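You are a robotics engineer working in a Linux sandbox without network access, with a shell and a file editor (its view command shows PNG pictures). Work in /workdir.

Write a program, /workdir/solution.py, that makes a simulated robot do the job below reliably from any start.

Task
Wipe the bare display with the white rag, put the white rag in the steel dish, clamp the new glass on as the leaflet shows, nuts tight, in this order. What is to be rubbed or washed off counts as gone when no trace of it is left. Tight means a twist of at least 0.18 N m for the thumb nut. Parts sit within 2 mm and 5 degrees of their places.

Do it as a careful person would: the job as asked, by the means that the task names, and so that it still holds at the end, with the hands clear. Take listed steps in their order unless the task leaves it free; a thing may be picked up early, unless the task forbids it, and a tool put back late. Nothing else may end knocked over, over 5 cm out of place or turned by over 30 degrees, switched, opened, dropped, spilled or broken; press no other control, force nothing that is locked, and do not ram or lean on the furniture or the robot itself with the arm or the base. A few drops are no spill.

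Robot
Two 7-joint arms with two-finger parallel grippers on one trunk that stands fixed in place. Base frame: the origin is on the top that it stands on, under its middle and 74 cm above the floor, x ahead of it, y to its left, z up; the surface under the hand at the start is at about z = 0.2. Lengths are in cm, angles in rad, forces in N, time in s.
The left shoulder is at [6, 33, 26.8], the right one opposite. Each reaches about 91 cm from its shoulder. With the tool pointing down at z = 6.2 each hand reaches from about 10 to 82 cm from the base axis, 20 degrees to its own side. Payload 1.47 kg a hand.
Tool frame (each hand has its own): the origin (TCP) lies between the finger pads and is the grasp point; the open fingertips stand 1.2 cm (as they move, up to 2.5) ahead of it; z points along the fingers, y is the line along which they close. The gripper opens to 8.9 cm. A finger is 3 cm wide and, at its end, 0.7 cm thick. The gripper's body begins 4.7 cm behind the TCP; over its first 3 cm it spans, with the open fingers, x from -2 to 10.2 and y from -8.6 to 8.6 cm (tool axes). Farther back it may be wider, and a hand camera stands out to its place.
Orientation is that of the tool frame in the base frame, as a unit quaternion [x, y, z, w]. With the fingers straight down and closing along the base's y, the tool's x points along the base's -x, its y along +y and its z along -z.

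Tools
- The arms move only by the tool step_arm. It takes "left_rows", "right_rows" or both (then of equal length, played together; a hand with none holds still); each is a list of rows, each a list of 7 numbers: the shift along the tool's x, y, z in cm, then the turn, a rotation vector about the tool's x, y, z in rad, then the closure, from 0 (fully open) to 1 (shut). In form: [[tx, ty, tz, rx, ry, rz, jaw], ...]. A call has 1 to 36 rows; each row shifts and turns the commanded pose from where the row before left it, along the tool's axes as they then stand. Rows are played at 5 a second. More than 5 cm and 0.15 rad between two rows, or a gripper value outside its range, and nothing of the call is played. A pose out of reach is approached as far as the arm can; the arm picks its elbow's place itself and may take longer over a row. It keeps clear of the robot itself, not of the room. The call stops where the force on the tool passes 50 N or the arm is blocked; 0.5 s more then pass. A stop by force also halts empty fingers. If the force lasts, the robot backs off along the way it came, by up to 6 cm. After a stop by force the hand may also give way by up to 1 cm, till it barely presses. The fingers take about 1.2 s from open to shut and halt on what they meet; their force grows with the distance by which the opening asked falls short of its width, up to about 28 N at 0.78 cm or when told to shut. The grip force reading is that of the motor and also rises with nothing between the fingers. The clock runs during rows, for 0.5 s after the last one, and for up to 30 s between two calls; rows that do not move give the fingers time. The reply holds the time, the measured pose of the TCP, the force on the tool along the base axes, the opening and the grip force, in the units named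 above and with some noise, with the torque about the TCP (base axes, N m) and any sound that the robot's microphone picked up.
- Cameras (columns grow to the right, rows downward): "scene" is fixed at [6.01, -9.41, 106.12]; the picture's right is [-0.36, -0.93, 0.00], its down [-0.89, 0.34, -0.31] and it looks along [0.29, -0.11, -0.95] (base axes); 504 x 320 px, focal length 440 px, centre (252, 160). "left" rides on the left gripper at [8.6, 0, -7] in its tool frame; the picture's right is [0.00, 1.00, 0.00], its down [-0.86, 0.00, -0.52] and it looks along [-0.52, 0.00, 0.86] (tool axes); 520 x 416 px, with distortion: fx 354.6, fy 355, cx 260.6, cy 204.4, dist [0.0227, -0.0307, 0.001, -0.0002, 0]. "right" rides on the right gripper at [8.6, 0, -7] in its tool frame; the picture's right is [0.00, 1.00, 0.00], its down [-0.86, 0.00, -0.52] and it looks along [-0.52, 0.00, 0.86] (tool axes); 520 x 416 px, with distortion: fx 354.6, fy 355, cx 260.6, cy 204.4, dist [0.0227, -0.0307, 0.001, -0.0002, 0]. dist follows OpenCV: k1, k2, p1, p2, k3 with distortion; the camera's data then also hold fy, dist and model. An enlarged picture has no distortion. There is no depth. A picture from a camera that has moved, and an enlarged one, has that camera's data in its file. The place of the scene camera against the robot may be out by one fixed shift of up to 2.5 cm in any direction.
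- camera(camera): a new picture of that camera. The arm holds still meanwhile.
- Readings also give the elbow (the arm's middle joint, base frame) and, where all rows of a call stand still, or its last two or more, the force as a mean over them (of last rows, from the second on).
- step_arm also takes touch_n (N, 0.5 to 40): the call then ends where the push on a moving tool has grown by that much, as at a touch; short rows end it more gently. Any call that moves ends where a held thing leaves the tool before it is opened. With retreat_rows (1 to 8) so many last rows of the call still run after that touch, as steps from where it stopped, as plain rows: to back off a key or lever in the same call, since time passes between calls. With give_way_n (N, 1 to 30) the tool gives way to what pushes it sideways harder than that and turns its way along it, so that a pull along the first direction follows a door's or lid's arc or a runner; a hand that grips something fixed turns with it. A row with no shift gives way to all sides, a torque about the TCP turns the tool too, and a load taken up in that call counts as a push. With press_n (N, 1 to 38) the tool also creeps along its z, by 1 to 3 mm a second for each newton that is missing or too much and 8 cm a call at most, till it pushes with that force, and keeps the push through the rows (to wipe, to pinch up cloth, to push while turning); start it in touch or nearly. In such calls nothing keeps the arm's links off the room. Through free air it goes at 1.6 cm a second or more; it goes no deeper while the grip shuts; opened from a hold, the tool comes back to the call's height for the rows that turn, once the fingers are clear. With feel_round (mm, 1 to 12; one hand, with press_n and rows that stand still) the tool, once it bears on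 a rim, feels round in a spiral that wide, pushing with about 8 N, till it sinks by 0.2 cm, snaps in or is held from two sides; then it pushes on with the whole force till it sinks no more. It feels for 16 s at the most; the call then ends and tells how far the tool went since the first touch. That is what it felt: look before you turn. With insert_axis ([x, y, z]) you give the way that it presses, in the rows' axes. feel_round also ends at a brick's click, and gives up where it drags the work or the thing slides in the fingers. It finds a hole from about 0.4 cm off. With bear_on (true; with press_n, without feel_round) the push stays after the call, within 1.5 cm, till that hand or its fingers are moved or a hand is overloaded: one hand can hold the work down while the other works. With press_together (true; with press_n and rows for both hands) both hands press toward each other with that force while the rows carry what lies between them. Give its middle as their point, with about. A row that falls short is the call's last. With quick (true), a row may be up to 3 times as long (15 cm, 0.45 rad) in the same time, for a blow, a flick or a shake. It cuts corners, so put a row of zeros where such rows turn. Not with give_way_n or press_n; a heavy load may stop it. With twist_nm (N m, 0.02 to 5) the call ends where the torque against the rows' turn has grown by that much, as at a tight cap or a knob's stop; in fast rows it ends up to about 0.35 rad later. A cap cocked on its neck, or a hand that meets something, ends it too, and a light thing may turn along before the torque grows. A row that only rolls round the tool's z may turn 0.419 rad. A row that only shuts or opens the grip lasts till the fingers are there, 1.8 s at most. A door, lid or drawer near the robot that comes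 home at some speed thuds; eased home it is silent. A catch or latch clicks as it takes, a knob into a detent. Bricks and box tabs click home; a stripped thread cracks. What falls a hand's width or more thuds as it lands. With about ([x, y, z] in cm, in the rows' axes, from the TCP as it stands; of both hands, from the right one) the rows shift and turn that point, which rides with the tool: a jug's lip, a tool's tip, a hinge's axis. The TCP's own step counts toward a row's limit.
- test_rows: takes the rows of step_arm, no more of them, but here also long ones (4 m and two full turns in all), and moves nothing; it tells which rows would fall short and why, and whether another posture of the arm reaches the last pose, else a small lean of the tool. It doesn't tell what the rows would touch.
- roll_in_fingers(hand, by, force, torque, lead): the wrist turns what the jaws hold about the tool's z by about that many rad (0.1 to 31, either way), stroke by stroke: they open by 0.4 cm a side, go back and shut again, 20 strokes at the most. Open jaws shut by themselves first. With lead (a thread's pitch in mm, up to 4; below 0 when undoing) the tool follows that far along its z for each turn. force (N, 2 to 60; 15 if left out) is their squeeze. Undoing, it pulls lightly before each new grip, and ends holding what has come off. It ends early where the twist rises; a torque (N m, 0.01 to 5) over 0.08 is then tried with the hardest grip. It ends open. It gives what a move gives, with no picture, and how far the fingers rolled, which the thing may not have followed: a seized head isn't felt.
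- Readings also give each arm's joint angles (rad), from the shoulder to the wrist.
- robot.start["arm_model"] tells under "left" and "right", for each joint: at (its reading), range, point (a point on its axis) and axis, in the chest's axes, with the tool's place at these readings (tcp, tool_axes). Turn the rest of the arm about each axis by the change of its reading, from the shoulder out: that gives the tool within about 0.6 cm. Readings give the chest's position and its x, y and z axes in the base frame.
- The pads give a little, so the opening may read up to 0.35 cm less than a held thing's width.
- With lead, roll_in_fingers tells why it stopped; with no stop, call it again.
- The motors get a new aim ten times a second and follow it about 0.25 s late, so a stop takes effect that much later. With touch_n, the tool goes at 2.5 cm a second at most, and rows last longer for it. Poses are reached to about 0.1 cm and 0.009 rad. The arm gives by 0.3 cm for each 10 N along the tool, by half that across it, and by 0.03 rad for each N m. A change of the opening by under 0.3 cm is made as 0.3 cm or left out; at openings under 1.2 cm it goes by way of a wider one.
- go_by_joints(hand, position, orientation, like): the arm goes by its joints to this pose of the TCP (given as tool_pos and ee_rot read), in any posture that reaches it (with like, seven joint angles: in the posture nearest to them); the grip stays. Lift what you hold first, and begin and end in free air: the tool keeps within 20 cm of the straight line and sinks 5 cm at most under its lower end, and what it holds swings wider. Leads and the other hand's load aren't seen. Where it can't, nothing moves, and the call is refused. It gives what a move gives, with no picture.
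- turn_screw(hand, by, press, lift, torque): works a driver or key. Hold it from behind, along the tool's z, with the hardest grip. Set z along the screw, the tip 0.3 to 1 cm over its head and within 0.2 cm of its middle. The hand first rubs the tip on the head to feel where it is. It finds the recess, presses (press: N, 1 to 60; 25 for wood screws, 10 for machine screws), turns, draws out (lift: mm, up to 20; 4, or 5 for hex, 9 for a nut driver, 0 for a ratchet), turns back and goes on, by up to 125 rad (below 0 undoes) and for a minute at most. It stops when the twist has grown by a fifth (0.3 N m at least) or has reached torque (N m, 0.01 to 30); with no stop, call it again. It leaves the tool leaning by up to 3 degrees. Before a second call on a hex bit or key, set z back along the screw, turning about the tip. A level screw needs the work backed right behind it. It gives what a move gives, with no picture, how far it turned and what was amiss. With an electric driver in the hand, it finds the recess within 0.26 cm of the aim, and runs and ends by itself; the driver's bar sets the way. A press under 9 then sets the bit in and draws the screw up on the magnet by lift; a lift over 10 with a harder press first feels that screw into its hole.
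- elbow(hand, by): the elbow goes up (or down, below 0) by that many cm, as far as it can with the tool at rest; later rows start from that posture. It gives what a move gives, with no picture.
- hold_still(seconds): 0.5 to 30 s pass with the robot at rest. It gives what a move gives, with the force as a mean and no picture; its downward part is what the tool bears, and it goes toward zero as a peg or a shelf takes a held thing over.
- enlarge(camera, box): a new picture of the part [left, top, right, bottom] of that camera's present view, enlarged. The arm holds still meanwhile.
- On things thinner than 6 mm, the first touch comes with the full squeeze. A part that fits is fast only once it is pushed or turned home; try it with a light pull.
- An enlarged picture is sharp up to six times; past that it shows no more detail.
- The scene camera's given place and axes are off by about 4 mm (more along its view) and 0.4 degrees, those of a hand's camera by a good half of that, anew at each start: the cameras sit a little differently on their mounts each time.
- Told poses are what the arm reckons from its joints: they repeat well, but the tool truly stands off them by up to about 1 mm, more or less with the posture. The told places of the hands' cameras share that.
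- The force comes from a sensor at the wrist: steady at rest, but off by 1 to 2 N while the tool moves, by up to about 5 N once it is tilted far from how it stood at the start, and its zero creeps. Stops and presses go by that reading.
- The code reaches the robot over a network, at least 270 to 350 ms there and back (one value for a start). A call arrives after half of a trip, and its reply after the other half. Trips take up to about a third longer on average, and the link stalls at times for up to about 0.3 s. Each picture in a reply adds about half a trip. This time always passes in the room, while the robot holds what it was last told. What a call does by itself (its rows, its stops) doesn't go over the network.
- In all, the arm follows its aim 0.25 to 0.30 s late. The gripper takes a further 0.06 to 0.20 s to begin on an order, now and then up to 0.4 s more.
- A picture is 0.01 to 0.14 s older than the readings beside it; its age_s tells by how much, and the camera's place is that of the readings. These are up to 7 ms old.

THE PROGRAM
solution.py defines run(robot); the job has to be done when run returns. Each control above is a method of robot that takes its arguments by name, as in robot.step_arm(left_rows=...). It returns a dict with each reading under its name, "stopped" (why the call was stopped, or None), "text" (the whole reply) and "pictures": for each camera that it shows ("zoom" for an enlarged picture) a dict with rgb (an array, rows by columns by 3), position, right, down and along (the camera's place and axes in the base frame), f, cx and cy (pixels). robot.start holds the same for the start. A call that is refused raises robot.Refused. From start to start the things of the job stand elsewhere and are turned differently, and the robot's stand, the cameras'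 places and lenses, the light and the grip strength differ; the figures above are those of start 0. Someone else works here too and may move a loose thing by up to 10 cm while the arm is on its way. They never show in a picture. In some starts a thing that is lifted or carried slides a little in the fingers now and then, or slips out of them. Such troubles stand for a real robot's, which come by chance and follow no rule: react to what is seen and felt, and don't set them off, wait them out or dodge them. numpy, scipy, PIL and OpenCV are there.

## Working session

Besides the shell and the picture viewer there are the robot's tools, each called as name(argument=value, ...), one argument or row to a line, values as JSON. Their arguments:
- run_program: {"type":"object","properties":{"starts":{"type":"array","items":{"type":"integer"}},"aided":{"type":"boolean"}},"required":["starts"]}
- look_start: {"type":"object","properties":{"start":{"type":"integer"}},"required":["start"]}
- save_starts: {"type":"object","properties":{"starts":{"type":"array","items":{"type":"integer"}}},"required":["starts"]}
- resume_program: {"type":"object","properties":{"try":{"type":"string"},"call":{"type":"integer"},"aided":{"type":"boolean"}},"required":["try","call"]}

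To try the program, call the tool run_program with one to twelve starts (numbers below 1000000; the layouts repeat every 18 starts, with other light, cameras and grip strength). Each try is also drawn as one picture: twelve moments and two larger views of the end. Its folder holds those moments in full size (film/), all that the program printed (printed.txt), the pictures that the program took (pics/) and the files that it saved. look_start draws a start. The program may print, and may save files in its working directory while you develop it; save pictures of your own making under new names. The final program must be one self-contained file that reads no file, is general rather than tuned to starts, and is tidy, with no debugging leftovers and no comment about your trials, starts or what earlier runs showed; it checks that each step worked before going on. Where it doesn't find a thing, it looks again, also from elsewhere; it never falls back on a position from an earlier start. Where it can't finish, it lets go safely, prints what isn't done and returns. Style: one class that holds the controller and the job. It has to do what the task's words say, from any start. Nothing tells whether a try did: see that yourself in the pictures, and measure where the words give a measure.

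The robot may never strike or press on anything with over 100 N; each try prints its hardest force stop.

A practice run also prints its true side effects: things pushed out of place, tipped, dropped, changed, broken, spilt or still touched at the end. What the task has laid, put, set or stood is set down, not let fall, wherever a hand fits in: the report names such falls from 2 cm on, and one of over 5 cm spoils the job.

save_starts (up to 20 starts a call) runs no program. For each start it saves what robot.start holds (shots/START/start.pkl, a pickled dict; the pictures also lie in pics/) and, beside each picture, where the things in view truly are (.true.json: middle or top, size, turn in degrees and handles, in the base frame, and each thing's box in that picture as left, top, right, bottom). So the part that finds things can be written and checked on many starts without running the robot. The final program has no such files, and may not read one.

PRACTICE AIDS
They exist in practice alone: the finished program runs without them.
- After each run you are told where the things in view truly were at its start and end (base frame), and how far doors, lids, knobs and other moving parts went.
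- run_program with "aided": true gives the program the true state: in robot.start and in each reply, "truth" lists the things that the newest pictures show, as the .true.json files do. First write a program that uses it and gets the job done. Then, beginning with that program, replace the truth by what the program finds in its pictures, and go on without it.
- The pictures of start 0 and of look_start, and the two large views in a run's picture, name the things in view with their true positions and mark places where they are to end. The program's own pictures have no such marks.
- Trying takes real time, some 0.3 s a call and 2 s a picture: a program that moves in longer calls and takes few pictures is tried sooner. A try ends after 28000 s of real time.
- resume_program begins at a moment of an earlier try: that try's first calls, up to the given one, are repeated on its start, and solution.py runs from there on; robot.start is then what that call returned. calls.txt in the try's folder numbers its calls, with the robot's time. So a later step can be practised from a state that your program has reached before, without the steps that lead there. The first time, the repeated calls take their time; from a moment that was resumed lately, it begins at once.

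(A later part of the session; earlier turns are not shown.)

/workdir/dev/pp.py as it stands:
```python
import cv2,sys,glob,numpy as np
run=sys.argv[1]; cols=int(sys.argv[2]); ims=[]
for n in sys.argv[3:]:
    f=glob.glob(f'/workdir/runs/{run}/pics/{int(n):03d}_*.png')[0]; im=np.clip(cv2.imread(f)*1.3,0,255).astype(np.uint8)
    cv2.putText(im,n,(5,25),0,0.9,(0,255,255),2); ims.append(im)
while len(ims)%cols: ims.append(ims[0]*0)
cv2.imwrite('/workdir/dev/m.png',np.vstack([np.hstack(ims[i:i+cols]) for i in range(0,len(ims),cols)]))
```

```bash
cd /workdir; ls runs/045_start612/pics | grep png | tr '\n' ' '; echo; cat src/d_vision.py; cat dev/g1.py; cat dev/harness.py
```

```text
000_left.png 000_right.png 000_scene.png 004_left.png 006_left.png 015_right.png 018_right.png 021_right.png 023_right.png 026_right.png 028_right.png 036_left.png 039_left.png 041_left.png 048_right.png 057_right.png 060_right.png 071_right.png 073_right.png 083_right.png 085_right.png 096_right.png 098_right.png 100_right.png 107_right.png 112_right.png 119_right.png 124_right.png 129_right.png 132_right.png 139_right.png 143_right.png 149_right.png 153_right.png 159_right.png 163_right.png 168_right.png 172_right.png 179_right.png 183_right.png 190_right.png 195_right.png 201_right.png 204_right.png 211_right.png 215_right.png 223_right.png 227_right.png 232_right.png 236_right.png 243_right.png 246_right.png 252_right.png 255_right.png 261_right.png 265_right.png 270_right.png 274_right.png 281_right.png 285_right.png 290_right.png 315_right.png 322_right.png 

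    # ------------------------------------------------------------------ looking

    def look(self, hand):
        """A picture from the hand's camera."""
        view = Record(hand=hand, tool=self.tool(hand), opening=self.width(hand))
        picture = self.robot.camera(camera=hand)["pictures"][hand]
        axes = np.transpose([picture["right"], picture["down"], picture["along"]])
        view.told = frame(picture["position"], Rotation.from_matrix(axes).as_rotvec())
        view.focal = np.array([picture["f"], picture.get("fy", picture["f"])])
        view.centre = np.array([picture["cx"], picture["cy"]]) - 0.5
        view.lens = np.array(picture.get("dist", np.zeros(5)), float)
        view.rgb = np.asarray(picture["rgb"], np.float32)
        view.arms = {side: self.chain(side, self.joints(side))[:2] for side in HANDS}
        return self.develop(view)

    def develop(self, view):
        """Work out what a view needs before things are looked for in it."""
        view.camera = mounted(view, self.mount[view.hand])
        view.smooth = cv2.GaussianBlur(view.rgb, (0, 0), 0.7)
        view.free = np.ones(view.rgb.shape[:2], np.float32)
        load = self.load[view.hand]
        if load is None or load.kind.soft:      # a rigid load is itself what is looked at, and nothing hides it
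            self.hide_robot(view)
            if self.leaflet is not None:
                hide(view, apply(self.leaflet, [(x * LEAFLET.width / 2, z / np.tan(LEAFLET.slope) + y, z)
                                                for x in np.linspace(-1.03, 1.03, 9) for y in (0, 6)
                                                for z in np.linspace(0, LEAFLET.height, 6)]))
        cast = colour_cast(view.rgb)
        view.cast = self.cast[view.hand] = self.cast[view.hand] if cast is None else cast
        view.colours = colour_maps(view)
        if load is not None and load.kind.soft:
            self.hide_rag(view)
        return view

    @staticmethod
    def hide_robot(view):
        """Take the hand's own fingers, the mast, the columns and the other arm out of a view."""
        side, tip = view.opening / 2 - 0.25, fingertip(view.opening) + 0.25
        for sign in (-1, 1):
            hide(view, apply(view.tool, [(x, sign * (side + y), z) for x in (-1.8, 1.8) for y, z in
                                         ((0, tip), (1.3, tip), (0, -5), (5, -5), (2.6, tip - 4))]))
        cube = np.array(np.meshgrid(*[(-1, 1)] * 3)).reshape(3, -1).T
        hide(view, [(x, y, z) for x, y in disc(9.0, x=-2, sides=12) for z in range(0, 30, 3)])
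        for hand, (tool, points) in view.arms.items():
            hide(view, [(*(points[0, :2] + corner), z) for corner in disc(2 * COLUMN_RADIUS - 1, sides=12)
                        for z in (0, 2)])
            if hand != view.hand:
                hide(view, apply(tool, cube * (7, 9, 9) + (4, 0, -6)))
                for a, b in ((3, 5), (5, 6)):
                    hide(view, np.r_[points[a] + 5 * cube, points[b] + 5 * cube])

    @staticmethod
    def hide_rag(view):
        """Take the held rag out of a view: the room about the fingertips, and all cloth that joins onto them."""
        hide(view, apply(view.tool, [(x, y, z) for x in (-3, 4) for y in (-1.6, 1.6) for z in (-3, 3.6)]))
        cloth = cv2.morphologyEx((view.colours["cloth"] > 0.5).astype(np.uint8), cv2.MORPH_OPEN, np.ones((9, 9)))
        labels = cv2.connectedComponents(cloth)[1].astype(np.float32)
        fold = project(view, apply(view.tool, [(x, y, 2.6) for x in (0, 1, 2) for y in (-0.5, 0, 0.5)]))
        rag = np.isin(labels, sample(labels, np.round(fold))) & (cloth > 0)
        view.free[cv2.dilate(rag.astype(np.uint8), np.ones((21, 21))) > 0] = 0.0

    def look_from(self, x, y, z, heading, centred=False):
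        """A picture from above a place, with whichever arm gets there, an empty one first; None if none does.

        The camera is on the side of heading, or nearly. If centred, the place is in the picture's middle.
        """
        for turn in (0.0, 0.8, -0.8, 1.6, -1.6):
            pose = pointing_down(x, y, z, heading + turn) @ frame((centred * (z / 2 - 5.1), 0, 0))
            for arm in sorted(ARMS, key=lambda arm: (self.load[arm[0]] is not None, (arm[0] == "left") != (y > -10))):
                load = self.load[arm[0]]
                if load is not None and arm[1] != self.style(arm[0]):
                    continue
                if self.room_at(arm, pose, self.width(arm[0]), load) > 0.5:
                    self.park("left" if arm[0] == "right" else "right")
                    if self.travel(arm, pose):
                        if load is None and self.width(arm[0]) < 6:
                            self.grip(arm[0], FULL_OPENING)
                        return self.look(arm[0])
        return None

    # ------------------------------------------------------------------ finding things

    def survey(self):
        """Look over the bench and note where the leaflet, the mat and the things of the job are."""
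        views = [view for view in (self.look_from(*place, np.pi / 2) for place in LOOKOUTS) if view]
        if not views:
            raise RuntimeError("the bench could not be looked over")
        foot = [("grey", [slab(LEAFLET.width, 2.0) + (0, 1)])]
        score, pose = matches(views, foot, MAT, np.radians(np.arange(-125, -54, 2.0)), (36, -70, 66, 20), 0.25, 1)[0]
        self.leaflet = at_height(pose, 0.0) if score > 0.3 else None
        self.overview = [self.develop(view) for view in views]
        kinds = (BED, DISH, RAG, DISPLAY, GLASS, GUIDE, PAD, PLATE, WASHER, WASHER, NUT, NUT)
        self.things = [Record(number=number, kind=kind, pose=None, origin=None, upset=False, examined=False,
                              searches=0, failed=[], misses=0) for number, kind in enumerate(kinds)]
        for thing in self.things:
            self.note(thing, sightings(self.overview, thing.kind, most=1 + len(self.taken_places(thing))))
        for thing in self.things:
            if thing.pose is None:
                self.search(thing)
            if thing.kind is BED:
                self.bounds = thing.pose[:2, 3] + (STOCK.from_jig, -WALL_FROM_JIG)
        display, glass = (self.all_of(kind)[0].pose for kind in (DISPLAY, GLASS))
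        self.rest = level(*(display[:3, 3] + glass[:3, 3]) / 2, heading_of(display) + np.pi / 2)

    def all_of(self, kind):
        return [thing for thing in self.things if thing.kind.name == kind.name]

    def taken_places(self, thing):
        """The poses of the things that it could be taken for: its twin, and in the open all of its colour."""
        return [other.pose for other in self.things if other is not thing and other.pose is not None
                and other.kind.patches[0][0] == thing.kind.patches[0][0]
                and (other.kind.name == thing.kind.name or not thing.upset)]

    def note(self, thing, found):
        """Take the best of these sightings as a thing's place, if it is good enough; returns whether it is."""
        found = [seen for seen in found if seen.seen > 0.4 and seen.score + seen.support > seen.kind.sure
                 and all(apart(seen.pose, pose) > 1.5 for pose in self.taken_places(thing))]
        if found:
            best = max(found, key=lambda seen: seen.score + seen.support)
            turn = 0.0 if thing.pose is None else wrap(heading_of(thing.pose) - heading_of(best.pose))
            period = best.kind.period
            thing.pose = best.pose @ level(0, 0, 0, round(turn / period) * period if period else turn)
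            thing.kind, thing.upset = best.kind, False
        return bool(found)

    def search(self, thing):
        """Look for a thing about its last place, then all over the bench, the nearer parts first."""
        places, tried = list(LOOKOUTS + MORE_LOOKOUTS), self.taken_places(thing)
        thing.searches += 1
        if thing.pose is not None:
            if self.examine(thing, thing.pose):
                return
            x, y = thing.pose[:2, 3]
            places = [(x, y, 24.0)] + sorted(places, key=lambda place: np.hypot(place[0] - x, place[1] - y))
        views = (self.look_from(*place, heading) for place in places for heading in (np.pi / 2, -np.pi / 2))
        for view in filter(None, views):
            for seen in sightings([view], thing.kind, most=3):
                if seen.score > 0.45 and seen.seen > 0.3 and all(apart(seen.pose, pose) > 4 for pose in tried):
                    tried.append(seen.pose)
                    if len(tried) < 12 and self.examine(thing, seen.pose):
                        return
        raise RuntimeError(f"the {thing.kind.name} was not found")

    def examine(self, thing, place, again=True):
        """Look at a place from two sides; if the thing is about, note how it lies. Returns whether it is."""
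        kind, views = thing.kind, []
        heading = heading_of(place) + 0.8 * (thing.searches - 1)
        for _ in range(2):
            view = self.look_from(*place[:2, 3], 11.0 + 0.45 * kind.size[0], heading, centred=True)
            if view is not None:
                views.append(view)
                heading = heading_of(view.tool) + np.pi
        if not views:
            return False
        if kind.soft or not thing.upset:
            return self.note(thing, sightings(views, kind, place, 11.0, 1 + len(self.taken_places(thing))))
        guesses = rough_poses(views, kind, place, self.taken_places(thing))
        if again and guesses and apart(guesses[0], place) > 3.5 and self.examine(thing, guesses[0], again=False):
            return True
        found = [seen for pose in guesses for seen in tumbled(views, kind, pose) if seen.support > kind.borne]
        thing.examined = self.note(thing, found)
        return thing.examined

    def confirm(self, thing, view):
        """Whether a view shows a thing close to its last place, which is then noted afresh."""
        kind = thing.kind
        if kind.soft:
            return self.note(thing, sightings([view], kind, thing.pose, 1.0))
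        last = thing.pose if thing.examined else self.lying(thing)
        again = refound(view, kind, last)
        if thing.examined:
            return again.support > kind.borne and apart(again.pose, last) < 0.4
        seen = sightings([view], kind, last, 1.0, any_turn=False)[0]
        sure = seen.score + seen.support > kind.sure
        if again.support > max(0.8, seen.support + 0.05 if sure else 0):
            seen, again.score = again, 1.0
        return self.note(thing, [seen])

    def still_there(self, thing, view):
        """Whether a thing lies as it last did. If the view doesn't show it there, it is sought."""
        kind, before = thing.kind, self.lying(thing)
        if not self.confirm(thing, view):
            thing.upset = True
            self.search(thing)
        change = inverse(before) @ self.lying(thing)
        return (thing.kind is kind and np.hypot(*change[:2, 3]) < (0.5 if thing.examined else 1.0)
                and abs(change[2, 3]) < 0.3 and np.linalg.norm(turn_of(change)) < 0.2)

    def measure_jig(self, arm):
        """Look at the jig's bed from both ends: this gives its place and how the camera sits on the hand."""
        hand, bed = arm[0], self.all_of(BED)[0]
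        views = []
        for turn in (0.0, np.pi):
            for back, z in ((0.0, HOVER), (9.0, 17.0)):
                pose = at_height(flat(bed.pose), z) @ pointing_down(0, 0, 0, turn) @ frame((back, 0, 0))
                if self.room_at(arm, pose, self.width(hand)) > 0:
                    self.go(arm, pose)
                    views.append(self.look(hand))
        if len(views) < 3:
            raise RuntimeError(f"the {hand} arm cannot look at the jig")
        pose, mount, agreement = calibrate(views, at_height(flat(bed.pose), BED.rests))
        if agreement < 0.6:
            self.search(bed)
            raise RuntimeError("the jig could not be measured")
        mark = [sum(sample(view.colours["orange"], project(view, apply(pose, side * JIG_MARK))).sum()
                    for view in views) for side in (1, -1)]
        bed.pose = pose @ level(0, 0, 0, 0.0 if mark[0] > mark[1] else np.pi)
        self.jig[hand], self.mount[hand] = at_height(bed.pose, 0.0), mount
        for view in self.overview:
            view.camera = mounted(view, self.mount[view.hand])
        self.mat = mat_in(self.overview)
from off import *
import json
_v=load(sorted(glob.glob('/workdir/runs/041_start504/v00*.pkl'))[3]); NOM=inverse(_v.tool)@_v.told
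def pload(j,run,n,load=None,opening=6.0):
    f=glob.glob(f'/workdir/runs/{run}/pics/{int(n):03d}_*.png')[0]
    p=json.load(open(f[:-4]+'.json')); rgb=cv2.imread(f)[...,::-1].astype(np.float32)
    axes=np.transpose([p['right'],p['down'],p['along']]); told=frame(p['position'],Rotation.from_matrix(axes).as_rotvec())
    v=Record(hand='right' if 'right' in f else 'left',tool=told@inverse(NOM),opening=opening,told=told,focal=np.array([p['f'],p['fy']]),centre=np.array([p['cx'],p['cy']])-.5,lens=np.array(p['dist'],float),rgb=rgb)
    v.arms={h:(pointing_down(0,-200,0,0) if h=='right' else pointing_down(0,200,0,0),np.array([j.links[h].points[0]]+[(0,300,0)]*6,float)) for h in HANDS}
    j.load[v.hand]=load and Record(kind=load)
    return j.develop(v)
def setup(run,ns,xy):
    j=offjob(); vs=[pload(j,run,n,opening=8.89) for n in ns]
    pose,mount,agree=calibrate(vs,level(*xy,JIG_TOP,np.pi/2)); j.mount['right']=mount; j.jig['right']=at_height(pose,0.); print('jig',P(pose),mount[:3,3],np.degrees(turn_of(mount)),agree)
    return j
if __name__=='__main__':
    run='042_start557'; j=setup(run,(21,23,26,28),(28,-25)); jig=j.jig['right']; ims=[]
    v=pload(j,run,149,opening=7.1); s=sightings([v],GLASS,level(25.1,6.1,1.3,np.radians(-31)),1.0,any_turn=False)[0]; print('rest',P(s.pose),s.support)
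    ih=inverse(at_height(v.tool,1.3+GLASS.bite+fingertip(5.7)))@at_height(flat(s.pose),1.3); print(P(ih))
    for n in (156,159):
        v=pload(j,run,n,GLASS,5.6); h=held_pose(v,GLASS,v.tool@ih); print(n,P(v.tool),P(h.pose),P(inverse(v.tool@ih)@h.pose),h.support); ims.append(draw(v,GLASS,h.pose,sc=2)); ih=inverse(v.tool)@h.pose
    v=pload(j,run,167,None,6.7); goal=jig@level(0,0,GLASS.seat); s=fit([v],GLASS,goal,(0.3,0.3,0.2,0.03,0.03,0.03)); print(P(v.tool),P(inverse(goal)@s.pose),s.support,s.seen); ims.append(draw(v,GLASS,s.pose,sc=2))
    v=pload(j,run,146,None,6.7); goal=jig@level(0,0,DISPLAY.seat,np.pi); s=fit([v],DISPLAY,goal,(0.3,0.3,0.2,0.03,0.03,0.03)); print(P(v.tool),P(inverse(goal)@s.pose),s.support,s.seen); ims.append(draw(v,DISPLAY,s.pose,sc=2))
    grid(ims,2)
import sys,pickle,time,os; sys.path.insert(0,os.path.dirname(os.path.abspath(__file__)))
from job import *
import job as J
np.set_printoptions(precision=2,suppress=True,linewidth=200)
NAMES={'rag':'white rag','dish':'steel dish','end guide':'end guide','display':'bare display','glass':'cover glass','pad':'silicone pad','pressure plate':'pressure plate','washer':'nylon washer','nut':'thumb nut'}
def P(T): return '(%.2f %.2f %.2f %.1f° t%.1f)'%(*T[:3,3],np.degrees(heading_of(T)),np.degrees(tilt_of(T)))
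class Dev(Job):
    count=0; tag='v'; skip=(); first=0; last=99; after=False; drops={}
    def __init__(s,robot):
        s.rng=np.random.default_rng(int(sum(np.asarray(p['rgb']).sum() for p in robot.start.get('pictures',{}).values()))); s.truth={}; s.t0=time.time(); s.seen=[]
        super().__init__(robot); s.note(robot.start)
    def note_truth(s,r):
        s.seen=r.get('truth') or []
        for t in s.seen:
            c=t.get('centre') or t.get('top'); s.truth[(t['name'],)+tuple(np.round(np.array(c[:2])/4))]=t
    def true(s,kind,pose):
        c=[t for t in s.seen if t['name']==NAMES.get(kind.name) and 'centre' in t]
        if not c: return ''
        t=min(c,key=lambda t:np.hypot(*(np.array(t['centre'][:2])-pose[:2,3])))
        return 'TRUE %s %s y%s t%s'%(t['centre'][:2],t.get('foot_top_z'),t.get('yaw'),t.get('tilt'))
    def say(s,*a): print('[%6.1f|%5.0f]'%(s.state['time'],time.time()-s.t0),*a)
    def call(s,control,**a):
        try: r=super().call(control,**a)
        except s.robot.Refused as e:
            s.say('   REFUSED',control,str(e)[:200],{k:np.round(v,2).tolist() for k,v in a.items() if k in('position','like')}); raise
        except RuntimeError:
            s.say('   LOST in',control,s.state['stopped'],[s.state[h+'_tool_pos'] for h in HANDS],[s.width(h) for h in HANDS]); raise
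        if control=='go_by_joints':
            d=np.abs(s.joints(a['hand'])-a['like']).max()
            if d>0.25: s.say('   posture off',d.round(2),np.array(a['like']),s.joints(a['hand']))
        if control=='roll_in_fingers': s.say('   roll',a['hand'],a['by'],r.get('fingers rolled'),r.get('strokes'),r['stopped'],P(s.tool(a['hand'])))
        elif r['stopped'] and not('touch_n' in a and 'as much as was asked' in r['stopped']): s.say('   STOPPED',control,r['stopped'][:200])
        if 'feel_round' in a: s.say('   FELT',{k:v for k,v in r.items() if not k.startswith(('left','right','chest','text','pict','time','stopped','truth'))})
        return r
    def look(s,hand):
        v=super().look(hand); s.count+=1
        d={k:getattr(v,k) for k in('hand','tool','opening','told','focal','centre','lens','arms')}
        d.update(rgb=v.rgb.astype(np.uint8),truth=list(s.truth.values()),now=s.seen,time=s.state['time'],mount=s.mount[hand],leaflet=s.leaflet,jig=s.jig.get(hand),aim=s.aim[hand],cast=v.cast)
        d['load']=None if s.load[hand] is None else (s.load[hand].kind.name,s.load[hand].in_hand)
        pickle.dump(d,open(f'v{s.count:03d}_{s.tag}_{sys._getframe(1).f_code.co_name}.pkl','wb'))
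        return v
    def persist(s,step,*a):
        k=[x.kind.name.split()[-1] for x in a if hasattr(x,'kind')]
        s.tag=k[0] if k else step.__name__.split('_')[-1]
        s.nstep=getattr(s,'nstep',-1)+1
        if s.nstep<s.first or s.nstep>s.last or step.__name__ in s.skip or (k and k[0] in s.skip): return True
        pickle.dump({n:getattr(s,n) for n in('things','jig','mount','cast','leaflet','mat','rest','smear','aim','opening','links','chest','state')}|{'state':{n:v for n,v in s.state.items() if n not in('pictures','text','truth')}},open(f'state{s.nstep:02d}.st','wb'))
        if s.after:
            s.after=False; h=max(HANDS,key=lambda h:apart(s.tool(h),level(*PARKING[h,s.style(h)]))); a[0].pose=at_height(flat(s.tool(h)),MAT); a[0].upset=True
        s.say('==',step.__name__,*k,'#%d'%s.nstep); s.t1=s.state['time']+100*(step.__name__=='wipe_display'); s.late=0; ok=super().persist(step,*a)
        if s.drops and not ok and s.nstep>2 and step.__name__ not in('recover','park'):
            print('Not done',step.__name__,*k); s.lenient=True; s.t1=s.state['time']; super().persist(s.recover); return True
        if step.__name__=='measure_jig': h=a[0][0]; s.say('  jig',P(s.jig[h]),s.mount[h][:3,3],np.degrees(turn_of(s.mount[h])))
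        if step.__name__=='survey': s.say('  leaflet',s.leaflet is not None and P(s.leaflet))
        return ok
    def note(s,thing,found=None):
        if found is None: return s.note_truth(thing)
        ok=super().note(thing,found); found=sorted(found,key=lambda x:-x.score-x.support); who=sys._getframe(1).f_code.co_name
        s.say('  '+who,s.count,thing.kind.name,ok,P(thing.pose) if thing.pose is not None else None,' '.join('%.2f+%.2f/%.2f'%(x.score,x.support,x.seen) for x in found[:3]),[round(x.area) for x in found if hasattr(x,'area')] or '',s.true(thing.kind,thing.pose) if who!='survey' and thing.pose is not None else '')
        return ok
    def confirm(s,thing,view):
        ok=super().confirm(thing,view)
        if thing.examined: f=FITS[-1]; s.say('  verify',s.count,ok,P(f.pose),'%.2f/%.2f'%(f.support,f.seen))
        return ok
    def search(s,thing):
        if s.drops and s.state['time']-s.t1>s.cap: raise RuntimeError('time')
        return super().search(thing)
    lenient=False
    def fetch(s,*a):
        if s.drops and s.state['time']-s.t1>s.cap: raise RuntimeError('time')
        return super().fetch(*a)
    cap=450
    def take(s,thing,plan):
        s.say('  take',plan.arm,P(plan.pose),'open %.1f merit %.2f'%(plan.opening,plan.merit),'off %.1f'%-plan.in_hand[0,3],'FEEL'*int(plan.feel),'RELAY'*plan.relay); super().take(thing,plan)
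        if not thing.kind.soft and s.rng.random()<s.drops.get(thing.kind.name.split()[-1],0) and not getattr(thing,'dropped',0):
            thing.dropped=1; h=plan.arm[0]; share=s.rng.choice([0,0,.3,.6,1.0]); p=s.tool(h).copy(); j=s.jig[h]
            p[:2,3]+=share*((j[:2,3]+s.rng.normal(0,2,2) if not thing.kind.soft else s.all_of(DISPLAY)[0].pose[:2,3])-p[:2,3])
            if share: s.travel(plan.arm,p)
            else: s.slide(h,lifted(s.aim[h],-s.rng.uniform(0,3)))
            s.say('  DROP',share,P(s.tool(h))); QUIET.append(1)
            jaw=max(0,1-(thing.kind.size[1]*(not thing.kind.soft)+0.8+2*thing.kind.soft)/8.89); was=1-s.opening[h]/8.89
            way=j[:3,3]-s.tool(h)[:3,3]; way[2]=0; way=(way/np.linalg.norm(way))@s.tool(h)[:3,:3]*(s.rng.uniform(0.5,3) if 0<share<1 else 0)
            rows=[[*map(float,way),0,0,0,float(np.clip(x,0,1))] for x in (was,jaw,jaw,jaw)]
            s.robot.step_arm(**{h+'_rows':rows}); s.call('hold_still',seconds=0.6) if 0 else None
            s.state.update(s.robot.hold_still(seconds=0.6)); s.aim[h]=s.tool(h); s.slide(h,s.aim[h])
    def go(s,arm,pose):
        h=arm[0]; t=s.load[h]
        if t is not None and t.kind.soft and 'rag' in s.drops:
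            if not hasattr(s,'when'): s.when=[int(s.rng.choice([0,0,1,2,3,4])),int(s.rng.integers(8,14))]; s.gone=0
            s.gone+=1
            if s.gone-1 in s.when:
                s.rise(h); a=s.tool(h); share=s.rng.choice([0,0,.2,.5,.8,1.0]); p=a.copy(); p[:3,3]+=share*(pose[:3,3]-a[:3,3])
                if share: s.travel(arm,p)
                s.say('  DROP',s.gone-1,share,P(s.tool(h))); QUIET.append(1); s.t1+=200
                s.robot.step_arm(**{h+'_rows':[[0,0,0,0,0,0,0.35]]*5})
                s.state.update(s.robot.hold_still(seconds=0.6)); s.aim[h]=s.tool(h); s.slide(h,s.aim[h])
        return super().go(arm,pose)
    def grip(s,hand,o):
        w=super().grip(hand,o)
        if w>o+0.15 or sys._getframe(1).f_code.co_name=='take': s.say('  grip',w,s.state[hand+'_grasp_force'],P(s.tool(hand)),s.state[hand+'_wrist_force'])
        return w
    def lower(s,hand,z,*a,**k):
        t=super().lower(hand,z,*a,**k); L=s.load[hand]
        if t or L: s.say('  lower to %.2f'%z,'touch' if t else 'free','%.2f'%s.tool(hand)[2,3],'part %.2f'%(s.tool(hand)@L.in_hand)[2,3] if L else '')
        return t
    def check_hold(s,hand):
        L=s.load[hand]; before=L.in_hand
        try: return super().check_hold(hand)
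        finally:
            f=HELD[-1]; s.say('  hold',s.count,P(inverse(before)@inverse(s.tool(hand))@f.raw),'%.2f/%.2f'%(f.support,f.seen),'at',P(f.raw),s.true(L.kind,f.raw))
    def sits_at(s,thing,hand,goal):
        ok=super().sits_at(thing,hand,goal); f=SEATS[-1]
        s.say('  sits',s.count,ok,P(inverse(goal)@f.pose),'%.2f/%.2f'%(f.support,f.seen),s.true(thing.kind,goal)); return ok or s.lenient or bool(set(s.skip)&set('display glass pad plate washer'.split()))
    def inspect_face(s,d,*a):
        arm,face=super().inspect_face(d,*a); np.save(f'face{s.count:03d}.npy',face)
        if s.smear is not None: s.faces=getattr(s,'faces',[])+[face]; s.say('  smear %.3f %.3f'%(smear_left(s.smear,face),smear_left(s.smear,np.min(s.faces,0))))
        return arm,face
    def set_upright(s,t,plan):
        s.say('  RIGHT',plan.arm,'goal',P(plan.goal),np.round(s.posture(*plan.arm,plan.goal@inverse(plan.in_hand)),2)); super().set_upright(t,plan); s.t1+=40
    def plan_pull(s,t):
        p=super().plan_pull(t); s.say('  PULL',p and (p.arm,P(p.pose),p.shift[:2,3])); s.t1+=20; return p
    def put_aside(s,arm,goals=None):
        t=s.load[arm[0]]; super().put_aside(arm,goals); s.say('  aside',P(t.pose))
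QUIET=[];SEEN=[];HELD=[];FITS=[];SEATS=[]
def _wrap():
    a,b,c=J.sightings,J.held_pose,J.fit
    def sightings(*x,**k): r=a(*x,**k); SEEN.extend(r); SEEN.sort(key=lambda s:-s.score-s.support); return r
    def held_pose(*x,**k): r=b(*x,**k); r.raw=r.pose; HELD.append(r); return r
    def fit(*x,**k): r=c(*x,**k); FITS[:]=[r]; return r
    J.sightings,J.held_pose,J.fit=sightings,held_pose,fit
    H=vars(J) if hasattr(J,'seating') else globals(); d=H['seating']
    def seating(*x,**k): r=d(*x,**k); SEATS[:]=[r]; return r
    H['seating']=seating
class Spy:
    def __init__(s,r): s.r=r; s.job=None
    def __getattr__(s,n):
        a=getattr(s.r,n)
        if n in('camera','enlarge'):
            def f(**k):
                r=a(**k); s.job.note(r); return r
            return f
        return a
class Tee:
    def __init__(s): s.f=open('log.txt','w',buffering=1); s.o=sys.stdout; s.on=False
    def write(s,t):
        s.f.write(t)
        if t.startswith(('Not done','The job')) or (t.startswith('Mishap') and not QUIET): s.o.write(t+'\n')
    def flush(s): pass
def make(robot,cls=Dev):
    sys.stdout=Tee(); _wrap()
    sp=Spy(robot); j=cls(sp); sp.job=j; return j
def load(f):
    d=pickle.load(open(f,'rb')); d['rgb']=d['rgb'].astype(np.float32); return Record(**d)
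```

```bash
cd /workdir; cat src/c_motion.py
```

```text
class Job:
    """The controller of both arms and the job that it carries out."""

    def __init__(self, robot):
        self.robot = robot
        self.state = dict(robot.start)
        self.chest = np.eye(4)
        self.chest[:3, :3] = np.transpose(self.state["chest axes"])
        self.chest[:3, 3] = self.state["chest position"]
        self.links = {hand: self.read_links(self.state["arm_model"][hand]) for hand in HANDS}
        self.postures, self.blocked = {}, []
        self.aim = {hand: self.tool(hand) for hand in HANDS}
        self.opening = dict.fromkeys(HANDS, FULL_OPENING)
        self.load = dict.fromkeys(HANDS)
        self.mount = {hand: np.eye(4) for hand in HANDS}
        self.cast = {hand: np.zeros(2) for hand in HANDS}
        self.jig, self.bounds = {}, NEAREST_BOUNDS
        self.leaflet = self.mat = self.rest = self.smear = None
        self.overview, self.things, self.undone = [], [], []

    # ------------------------------------------------------------------ readings

    def call(self, control, **arguments):
        """Use a control, keep its readings and raise the alarm if a hand has lost its load."""
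        reply = getattr(self.robot, control)(**arguments)
        self.state.update(reply)
        left_tool = "left the tool" in (reply["stopped"] or "")
        for hand, thing in self.load.items():
            if thing is not None and (left_tool or self.width(hand) < self.opening[hand] + 0.2):
                thing.pose, thing.upset = at_height(flat(self.tool(hand) @ thing.in_hand), MAT), True
                self.load[hand], self.aim[hand] = None, self.tool(hand)
                raise RuntimeError(f"the {thing.kind.name} slipped out of the fingers")
        return reply

    def tool(self, hand):
        turn = Rotation.from_quat(self.state[hand + "_ee_rot"]).as_rotvec()
        return frame(self.state[hand + "_tool_pos"], turn)

    def joints(self, hand):
        return np.array(self.state[hand + "_joint angles"], float)

    def width(self, hand):
        return self.state[hand + "_width"]

    def style(self, hand):
        return "folded" if abs(self.joints(hand)[4]) > np.pi / 2 else "upright"

    # ------------------------------------------------------------------ kinematics

    def read_links(self, model):
        axes = np.array(model["axis"]) @ self.chest[:3, :3].T
        home = frame(model["tcp"], Rotation.from_matrix(np.transpose(model["tool_axes"])).as_rotvec())
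        return Record(zero=np.array(model["at"]), limits=np.array(model["range"]), home=self.chest @ home,
                      points=apply(self.chest, model["point"]),
                      axes=axes / np.linalg.norm(axes, axis=1, keepdims=True))

    def chain(self, hand, joints):
        """The tool's pose at these joint angles, and a point on and the direction of each axis."""
        links = self.links[hand]
        turn, shift, points, axes = np.eye(3), np.zeros(3), [], []
        for point, axis, angle in zip(links.points, links.axes, joints - links.zero):
            points.append(turn @ point + shift)
            axes.append(turn @ axis)
            turn = turn @ cv2.Rodrigues(axis * angle)[0]
            shift = points[-1] - turn @ point
        moved = np.eye(4)
        moved[:3, :3], moved[:3, 3] = turn, shift
        return moved @ links.home, np.array(points), np.array(axes)

    def polar(self, hand, pose):
        """Distance and bearing of a pose from the arm's column."""
        x, y = pose[:2, 3] - self.links[hand].points[0, :2]
        return np.hypot(x, y), np.arctan2(y, x)

    def from_polar(self, hand, radius, bearing, z):
        x, y = self.links[hand].points[0, :2] + radius * np.array([np.cos(bearing), np.sin(bearing)])
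        return pointing_down(x, y, z, bearing)

    def solve(self, hand, pose, joints, twist):
        """Joint angles for the pose, from a guess, with the forearm's twist held; None if out of reach."""
        joints = np.array(joints, float)
        for _ in range(25):
            tool, points, axes = self.chain(hand, joints)
            turn = cv2.Rodrigues(pose[:3, :3] @ tool[:3, :3].T)[0].ravel()
            error = np.r_[(pose[:3, 3] - tool[:3, 3]) / 20, turn, twist - joints[4]]
            if np.abs(error).max() < 1e-3:
                return joints
            jacobian = np.r_[np.cross(axes, tool[:3, 3] - points).T / 20, axes.T, np.eye(7)[4:5]]
            step = np.linalg.solve(jacobian.T @ jacobian + 1e-4 * np.eye(7), jacobian.T @ error)
            joints += step * min(1.0, 0.5 / np.abs(step).max())
        return None

    def posture(self, hand, style, pose):
        """The joint angles with which the arm takes a pose in that style; None if it cannot."""
        key = (hand, style, *np.round(pose[:3, 3] * 2), *np.round(pose[:3, 2], 2))
        if key not in self.postures:
            self.postures[key] = self.arm_posture(hand, style, pose)
        if self.postures[key] is None:
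            return None
        joints = self.postures[key].copy()
        roll = self.chain(hand, joints)[0][:3, :3].T @ pose[:3, 0]
        axis = self.links[hand].axes[6] @ self.links[hand].home[:3, 2]
        joints[6] = wrap(joints[6] + np.sign(axis) * np.arctan2(roll[1], roll[0]))
        return joints if abs(joints[6]) < self.links[hand].limits[6, 1] - 0.15 else None

    def arm_posture(self, hand, style, pose):
        radius, bearing = self.polar(hand, pose)
        swing = bearing * np.sign(self.links[hand].axes[0, 2])
        if style == "folded":
            seed, twists = [swing + 0.7, 0.6, -1.0, 1.9, -2.5, -0.95, 0.0], (-2.5, -2.25, -2.75)
        else:
            seed, twists = [swing, 0.0, 0.0, 2.2, 0.0, 0.9, 0.0], (np.interp(radius, (24, 34), (-0.6, 0)),)
        low, high = self.links[hand].limits[:6].T
        for twist in twists:
            joints = seed
            for share in (0.0, 0.5):
                on_the_way = self.from_polar(hand, 40 + share * (radius - 40), bearing, pose[2, 3])
                joints = None if joints is None else self.solve(hand, on_the_way, joints, twist)
            if joints is not None:
                roll = self.chain(hand, joints)[0][:3, :3].T @ pose[:3, 0]
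                unrolled = pose @ frame(turn=(0, 0, -np.arctan2(roll[1], roll[0])))
                joints = self.solve(hand, unrolled, joints, twist)
            if joints is not None and np.all((joints[:6] > low + 0.05) & (joints[:6] < high - 0.05)):
                if joints[3] > 0.62:
                    return joints
        return None

    def clearance(self, hand, joints, opening, load=None):
        """The least distance of arm, hand and load from columns, mast, wall, leaflet and what is on the bench."""
        tool, points, _ = self.chain(hand, joints)
        side = opening / 2
        balls = [(0, 0, -9, 4.5), (9.5, 0, -8.5, 3.5), (4.5, 0, -11, 3.0)]
        for sign in (-1, 1):
            balls += [(0, sign * (side + 2.2), -5, 2.0), (0, sign * (side + 0.6), fingertip(opening) - 1, 1.2)]
        if load is not None:
            half = load.kind.size[0] / 2
            reach = np.arange(0, half, 3.0)
            balls += [(*apply(load.in_hand, (x, 0, 0)), 2.0) for x in np.r_[reach - half + 1, half - 1 - reach]]
        balls = np.array(balls, float)
        centres, radii = apply(tool, balls[:, :3]), balls[:, 3]
        column = COLUMN_RADIUS + np.interp(tool[2, 3], (2.0, 5.4), (1.9, 0.0))
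        gaps = [np.hypot(*(centres[:, :2] - self.links[other].points[0, :2]).T) - radii - column for other in HANDS]
        links = np.r_[points[[3, 5, 6]], [(points[3] + points[5]) / 2], apply(tool, [(0, 0, -27)])]
        girths = np.array([7.0, 5.5, 4.5, 6.0, 5.0])
        stock, wall = self.bounds
        gaps.append(np.maximum(stock - links[:, 0], links[:, 2] - STOCK.height) - girths)
        gaps.append((links[:, 2] - girths - STUD.tip)[[0, 1, 3]])
        centres, radii = np.r_[centres, links], np.r_[radii, girths]
        x, y, z = centres.T
        gaps.append(np.hypot(x + 2, y) - radii - 4)
        gaps.append(np.maximum(np.hypot(np.maximum(x - 7, 0), y) - 3, z - 9) - radii)
        gaps.append(y - wall - radii)
        if self.leaflet is not None:
            along, deep, high = apply(inverse(self.leaflet), centres).T
            outside = np.array([np.abs(along) - LEAFLET.width / 2, high - LEAFLET.height,
                                high * np.cos(LEAFLET.slope) - deep * np.sin(LEAFLET.slope)])
            gaps.append(np.hypot(np.maximum(outside[0], 0), np.maximum(outside[1:].max(0), 0))
                        + np.minimum(outside.max(0), 0) - radii - 0.7)
        return float(np.concatenate(gaps).min())

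    def room_at(self, arm, pose, opening, load=None):
        """The clearance with which the arm takes a pose and the hovering pose above it."""
        if any(hand == arm[0] and apart(pose, other) < 3 and pose[:3, 0] @ other[:3, 0] > 0.9
               for hand, other in self.blocked):
            return -np.inf
        room = np.inf
        for z in {pose[2, 3], max(pose[2, 3], HOVER)}:
            joints = self.posture(*arm, at_height(pose, z))
            if joints is None:
                return -np.inf
            room = min(room, self.clearance(arm[0], joints, opening, load))
        return room

    # ------------------------------------------------------------------ moving

    def path_is_clear(self, hand, start, end):
        """Whether the straight way in joint space stays clear and does not sag."""
        def height(joints):
            tool = self.chain(hand, joints)[0]
            return tool[2, 3] - (0 if load is None else abs(tool[2, 0]) * load.kind.size[0] / 2)

        opening, load = self.width(hand), self.load[hand]
        floor = min(HOVER, height(start), height(end)) - 0.6
        needed = min(0.5, *(self.clearance(hand, joints, opening, load) for joints in (start, end))) - 0.3
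        way = np.linspace(start, end, 4 + int(np.abs(end - start).max() / 0.12))[1:-1]
        return all(height(joints) >= floor and self.clearance(hand, joints, opening, load) >= needed for joints in way)

    def detours(self, hand, style, start, end):
        """Lists of postures by way of which an arm might get from start to end, the plainest first."""
        first, last = (self.chain(hand, joints)[0] for joints in (start, end))
        (r0, b0), (r1, b1) = self.polar(hand, first), self.polar(hand, last)
        top = max(first[2, 3], last[2, 3])
        for rise in (1.5, 5.0, 10.0):
            for radius in ((r0 + r1) / 2, 32.0, 26.0, 38.0):
                for stops in ([((b0 + b1) / 2, 0.5)], [(b0, 0), (b1, 1)], [(b0, 0), (b0, 1), (b1, 1)],
                              [(b0, 0), (b1, 0), (b1, 1)]):
                    way = [self.posture(hand, style, self.from_polar(hand, radius, bearing, top + rise))
                           for bearing, _ in stops]
                    yield [None if joints is None else np.r_[joints[:6], start[6] + share * (end[6] - start[6])]
                           for joints, (_, share) in zip(way, stops)]
            line = np.linspace(at_height(first, top + rise)[:3, 3], at_height(last, top + rise)[:3, 3], 6)
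            yield [self.solve(hand, frame(place, turn_of(self.chain(hand, joints)[0])), joints, joints[4])
                   for place, joints in zip(line, np.linspace(start, end, 6))][1:-1]

    def route(self, hand, style, start, end):
        """Postures that lead from start to end: straight, or by way of a roomier place."""
        for way in itertools.chain([[]], self.detours(hand, style, start, end)):
            roomy = all(joints is not None and self.clearance(hand, joints, self.width(hand), self.load[hand]) > 0.5
                        for joints in way)
            if roomy and all(self.path_is_clear(hand, a, b) for a, b in zip([start, *way], [*way, end])):
                return [*way, end]
        return None

    def hop(self, hand, joints, pose=None):
        """Go to a posture by the joints, in pieces if it is far. False if the robot refuses."""
        start = self.joints(hand)
        pieces = int(np.abs(joints - start)[[0, 1, 3, 4, 5]].max() / 1.3) + 1
        for piece in range(1, pieces + 1):
            like = start + (joints - start) * piece / pieces
            aim = pose if piece == pieces and pose is not None else self.chain(hand, like)[0]
            try:
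                reply = self.call("go_by_joints", hand=hand, position=aim[:3, 3].tolist(), like=like.tolist(),
                                  orientation=Rotation.from_matrix(aim[:3, :3]).as_quat().tolist())
            except self.robot.Refused:
                return False
            self.aim[hand] = self.tool(hand) if reply["stopped"] else aim
            if reply["stopped"]:
                return False
        return True

    def change_style(self, hand, style):
        """Fold or unfold the wrist, high up in the open."""
        station = self.from_polar(hand, 32.0, -0.25, 33.0) @ frame(turn=(0, 0, -1.3))
        if not self.travel((hand, self.style(hand)), station):
            return False
        start, end = self.joints(hand), self.posture(hand, style, station)
        return all(self.hop(hand, start + share * (end - start)) for share in (0.3, 0.7, 1.0))

    def travel(self, arm, pose):
        """Bring the tool to a pose in free air, over the top of everything. False if there is no way."""
        hand, style = arm
        end = self.posture(hand, style, pose)
        if end is None:
            return False
        if style == self.style(hand) and np.allclose(self.aim[hand], pose):
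            return True
        self.rise(hand)
        if style != self.style(hand) and not self.change_style(hand, style):
            return False
        way = self.route(hand, style, self.joints(hand), end)
        if way is None:
            return False
        return all(self.hop(hand, joints) for joints in way[:-1]) and self.hop(hand, end, pose)

    def rise(self, hand):
        if self.tool(hand)[2, 3] < HOVER - 0.5:
            self.slide(hand, at_height(self.aim[hand], HOVER))

    def go(self, arm, pose):
        """Send the other arm out of the way and this one to a pose in free air."""
        self.park("left" if arm[0] == "right" else "right")
        if not self.travel(arm, pose):
            self.blocked.append((arm[0], pose))
            raise RuntimeError(f"the {arm[0]} arm could not get to its place")

    def park(self, hand):
        """Take the arm, and a folded arm's elbow too, out of the other one's way."""
        style = self.style(hand)
        place = pointing_down(*PARKING[hand, style], 0.0)
        if apart(self.tool(hand), place) < 2:
            return
        if not self.travel((hand, style), place):
            self.rise(hand)
        elif style == "folded":
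            tucked = self.solve(hand, place, self.joints(hand), -2.85)
            if tucked is not None:
                self.hop(hand, tucked, place)

    def rows(self, hand, start, end, step):
        """Rows for step_arm that lead straight from one pose to another."""
        shift, turn = end[:3, 3] - start[:3, 3], turn_of(inverse(start) @ end)
        count = int(max(1, np.ceil(np.linalg.norm(shift) / step), np.ceil(np.linalg.norm(turn) / 0.12)))
        jaw = float(np.clip(1 - self.opening[hand] / FULL_OPENING, 0, 1))
        axes = [(start @ frame(turn=turn * row / count))[:3, :3] for row in range(count)]
        return [[*map(float, shift @ turned / count), *map(float, turn / count), jaw] for turned in axes]

    def slide(self, hand, pose, step=2.0, **options):
        """Move the tool straight to a pose; returns why it stopped on the way, if it did.

        The rows start from the commanded pose, which is steadier than the measured one.
        """
        start, stopped = self.aim[hand], None
        rows = self.rows(hand, start, pose, step)
        while rows and not stopped:
            stopped = self.call("step_arm", **{hand + "_rows": rows[:36]}, **options)["stopped"]
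            rows = rows[36:]
        way, got = pose[:3, 3] - start[:3, 3], self.tool(hand)[:3, 3]
        if stopped:
            pose = frame(way * (way @ (got - pose[:3, 3])) / max(way @ way, 1e-9)) @ pose
        self.aim[hand] = pose if np.linalg.norm(got - pose[:3, 3]) < 0.4 else self.tool(hand)
        return stopped

    def lower(self, hand, z, step=0.2, force=4.0):
        """Sink to a height, or till the tool touches something; returns whether it did."""
        return bool(self.slide(hand, at_height(self.aim[hand], z), step, touch_n=force))

    def grip(self, hand, opening):
        """Move the fingers and return the opening at which they end."""
        self.opening[hand] = opening
        self.slide(hand, self.aim[hand])
        return self.width(hand)
```

```bash
cd /workdir/dev; python3 pp.py 045_start612 4 190 195 201 204 211 215 223 227 232 252 270 322; cat ../src/b_sight.py | sed -n 1,400p | grep -n "^def " 
```

```text
6:def ramp(value, low, high):
10:def sample(image, pixels):
20:def tints(rgb):
26:def colour_cast(rgb):
33:def colour_maps(view):
56:def hide(view, points):
64:def from_above(views, colour, z, window, cell):
79:def stencil(polygons, heading, cell):
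95:def matches(views, patches, z, headings, window, cell, most):
113:def visible_edges(view, faces, pose):
132:def pixels_per_cm(view, pose):
136:def best_of(views, kind, pose, moves, blur):
152:def find_edges(view, kind, pose, reach):
175:def misfit(view, pose, edges, camera=None):
179:def adjust(errors, weights, values, spread, slack):
190:def fit(views, kind, guess, spread, start=None):
212:def mat_in(views):
225:def rags_in(views, window, z):
242:def sightings(views, kind, near=None, reach=None, most=1, any_turn=True):
269:def refound(view, kind, last):
277:def contrast(views, kind, pose):
289:def rough_poses(views, kind, near, taken):
304:def tumbled(views, kind, guess):
322:def face_of(views, pose):
333:def smear_left(before, after):
345:def held_pose(view, kind, expected):
363:def seating(view, kind, goal):
374:def calibrate(views, bed):
```

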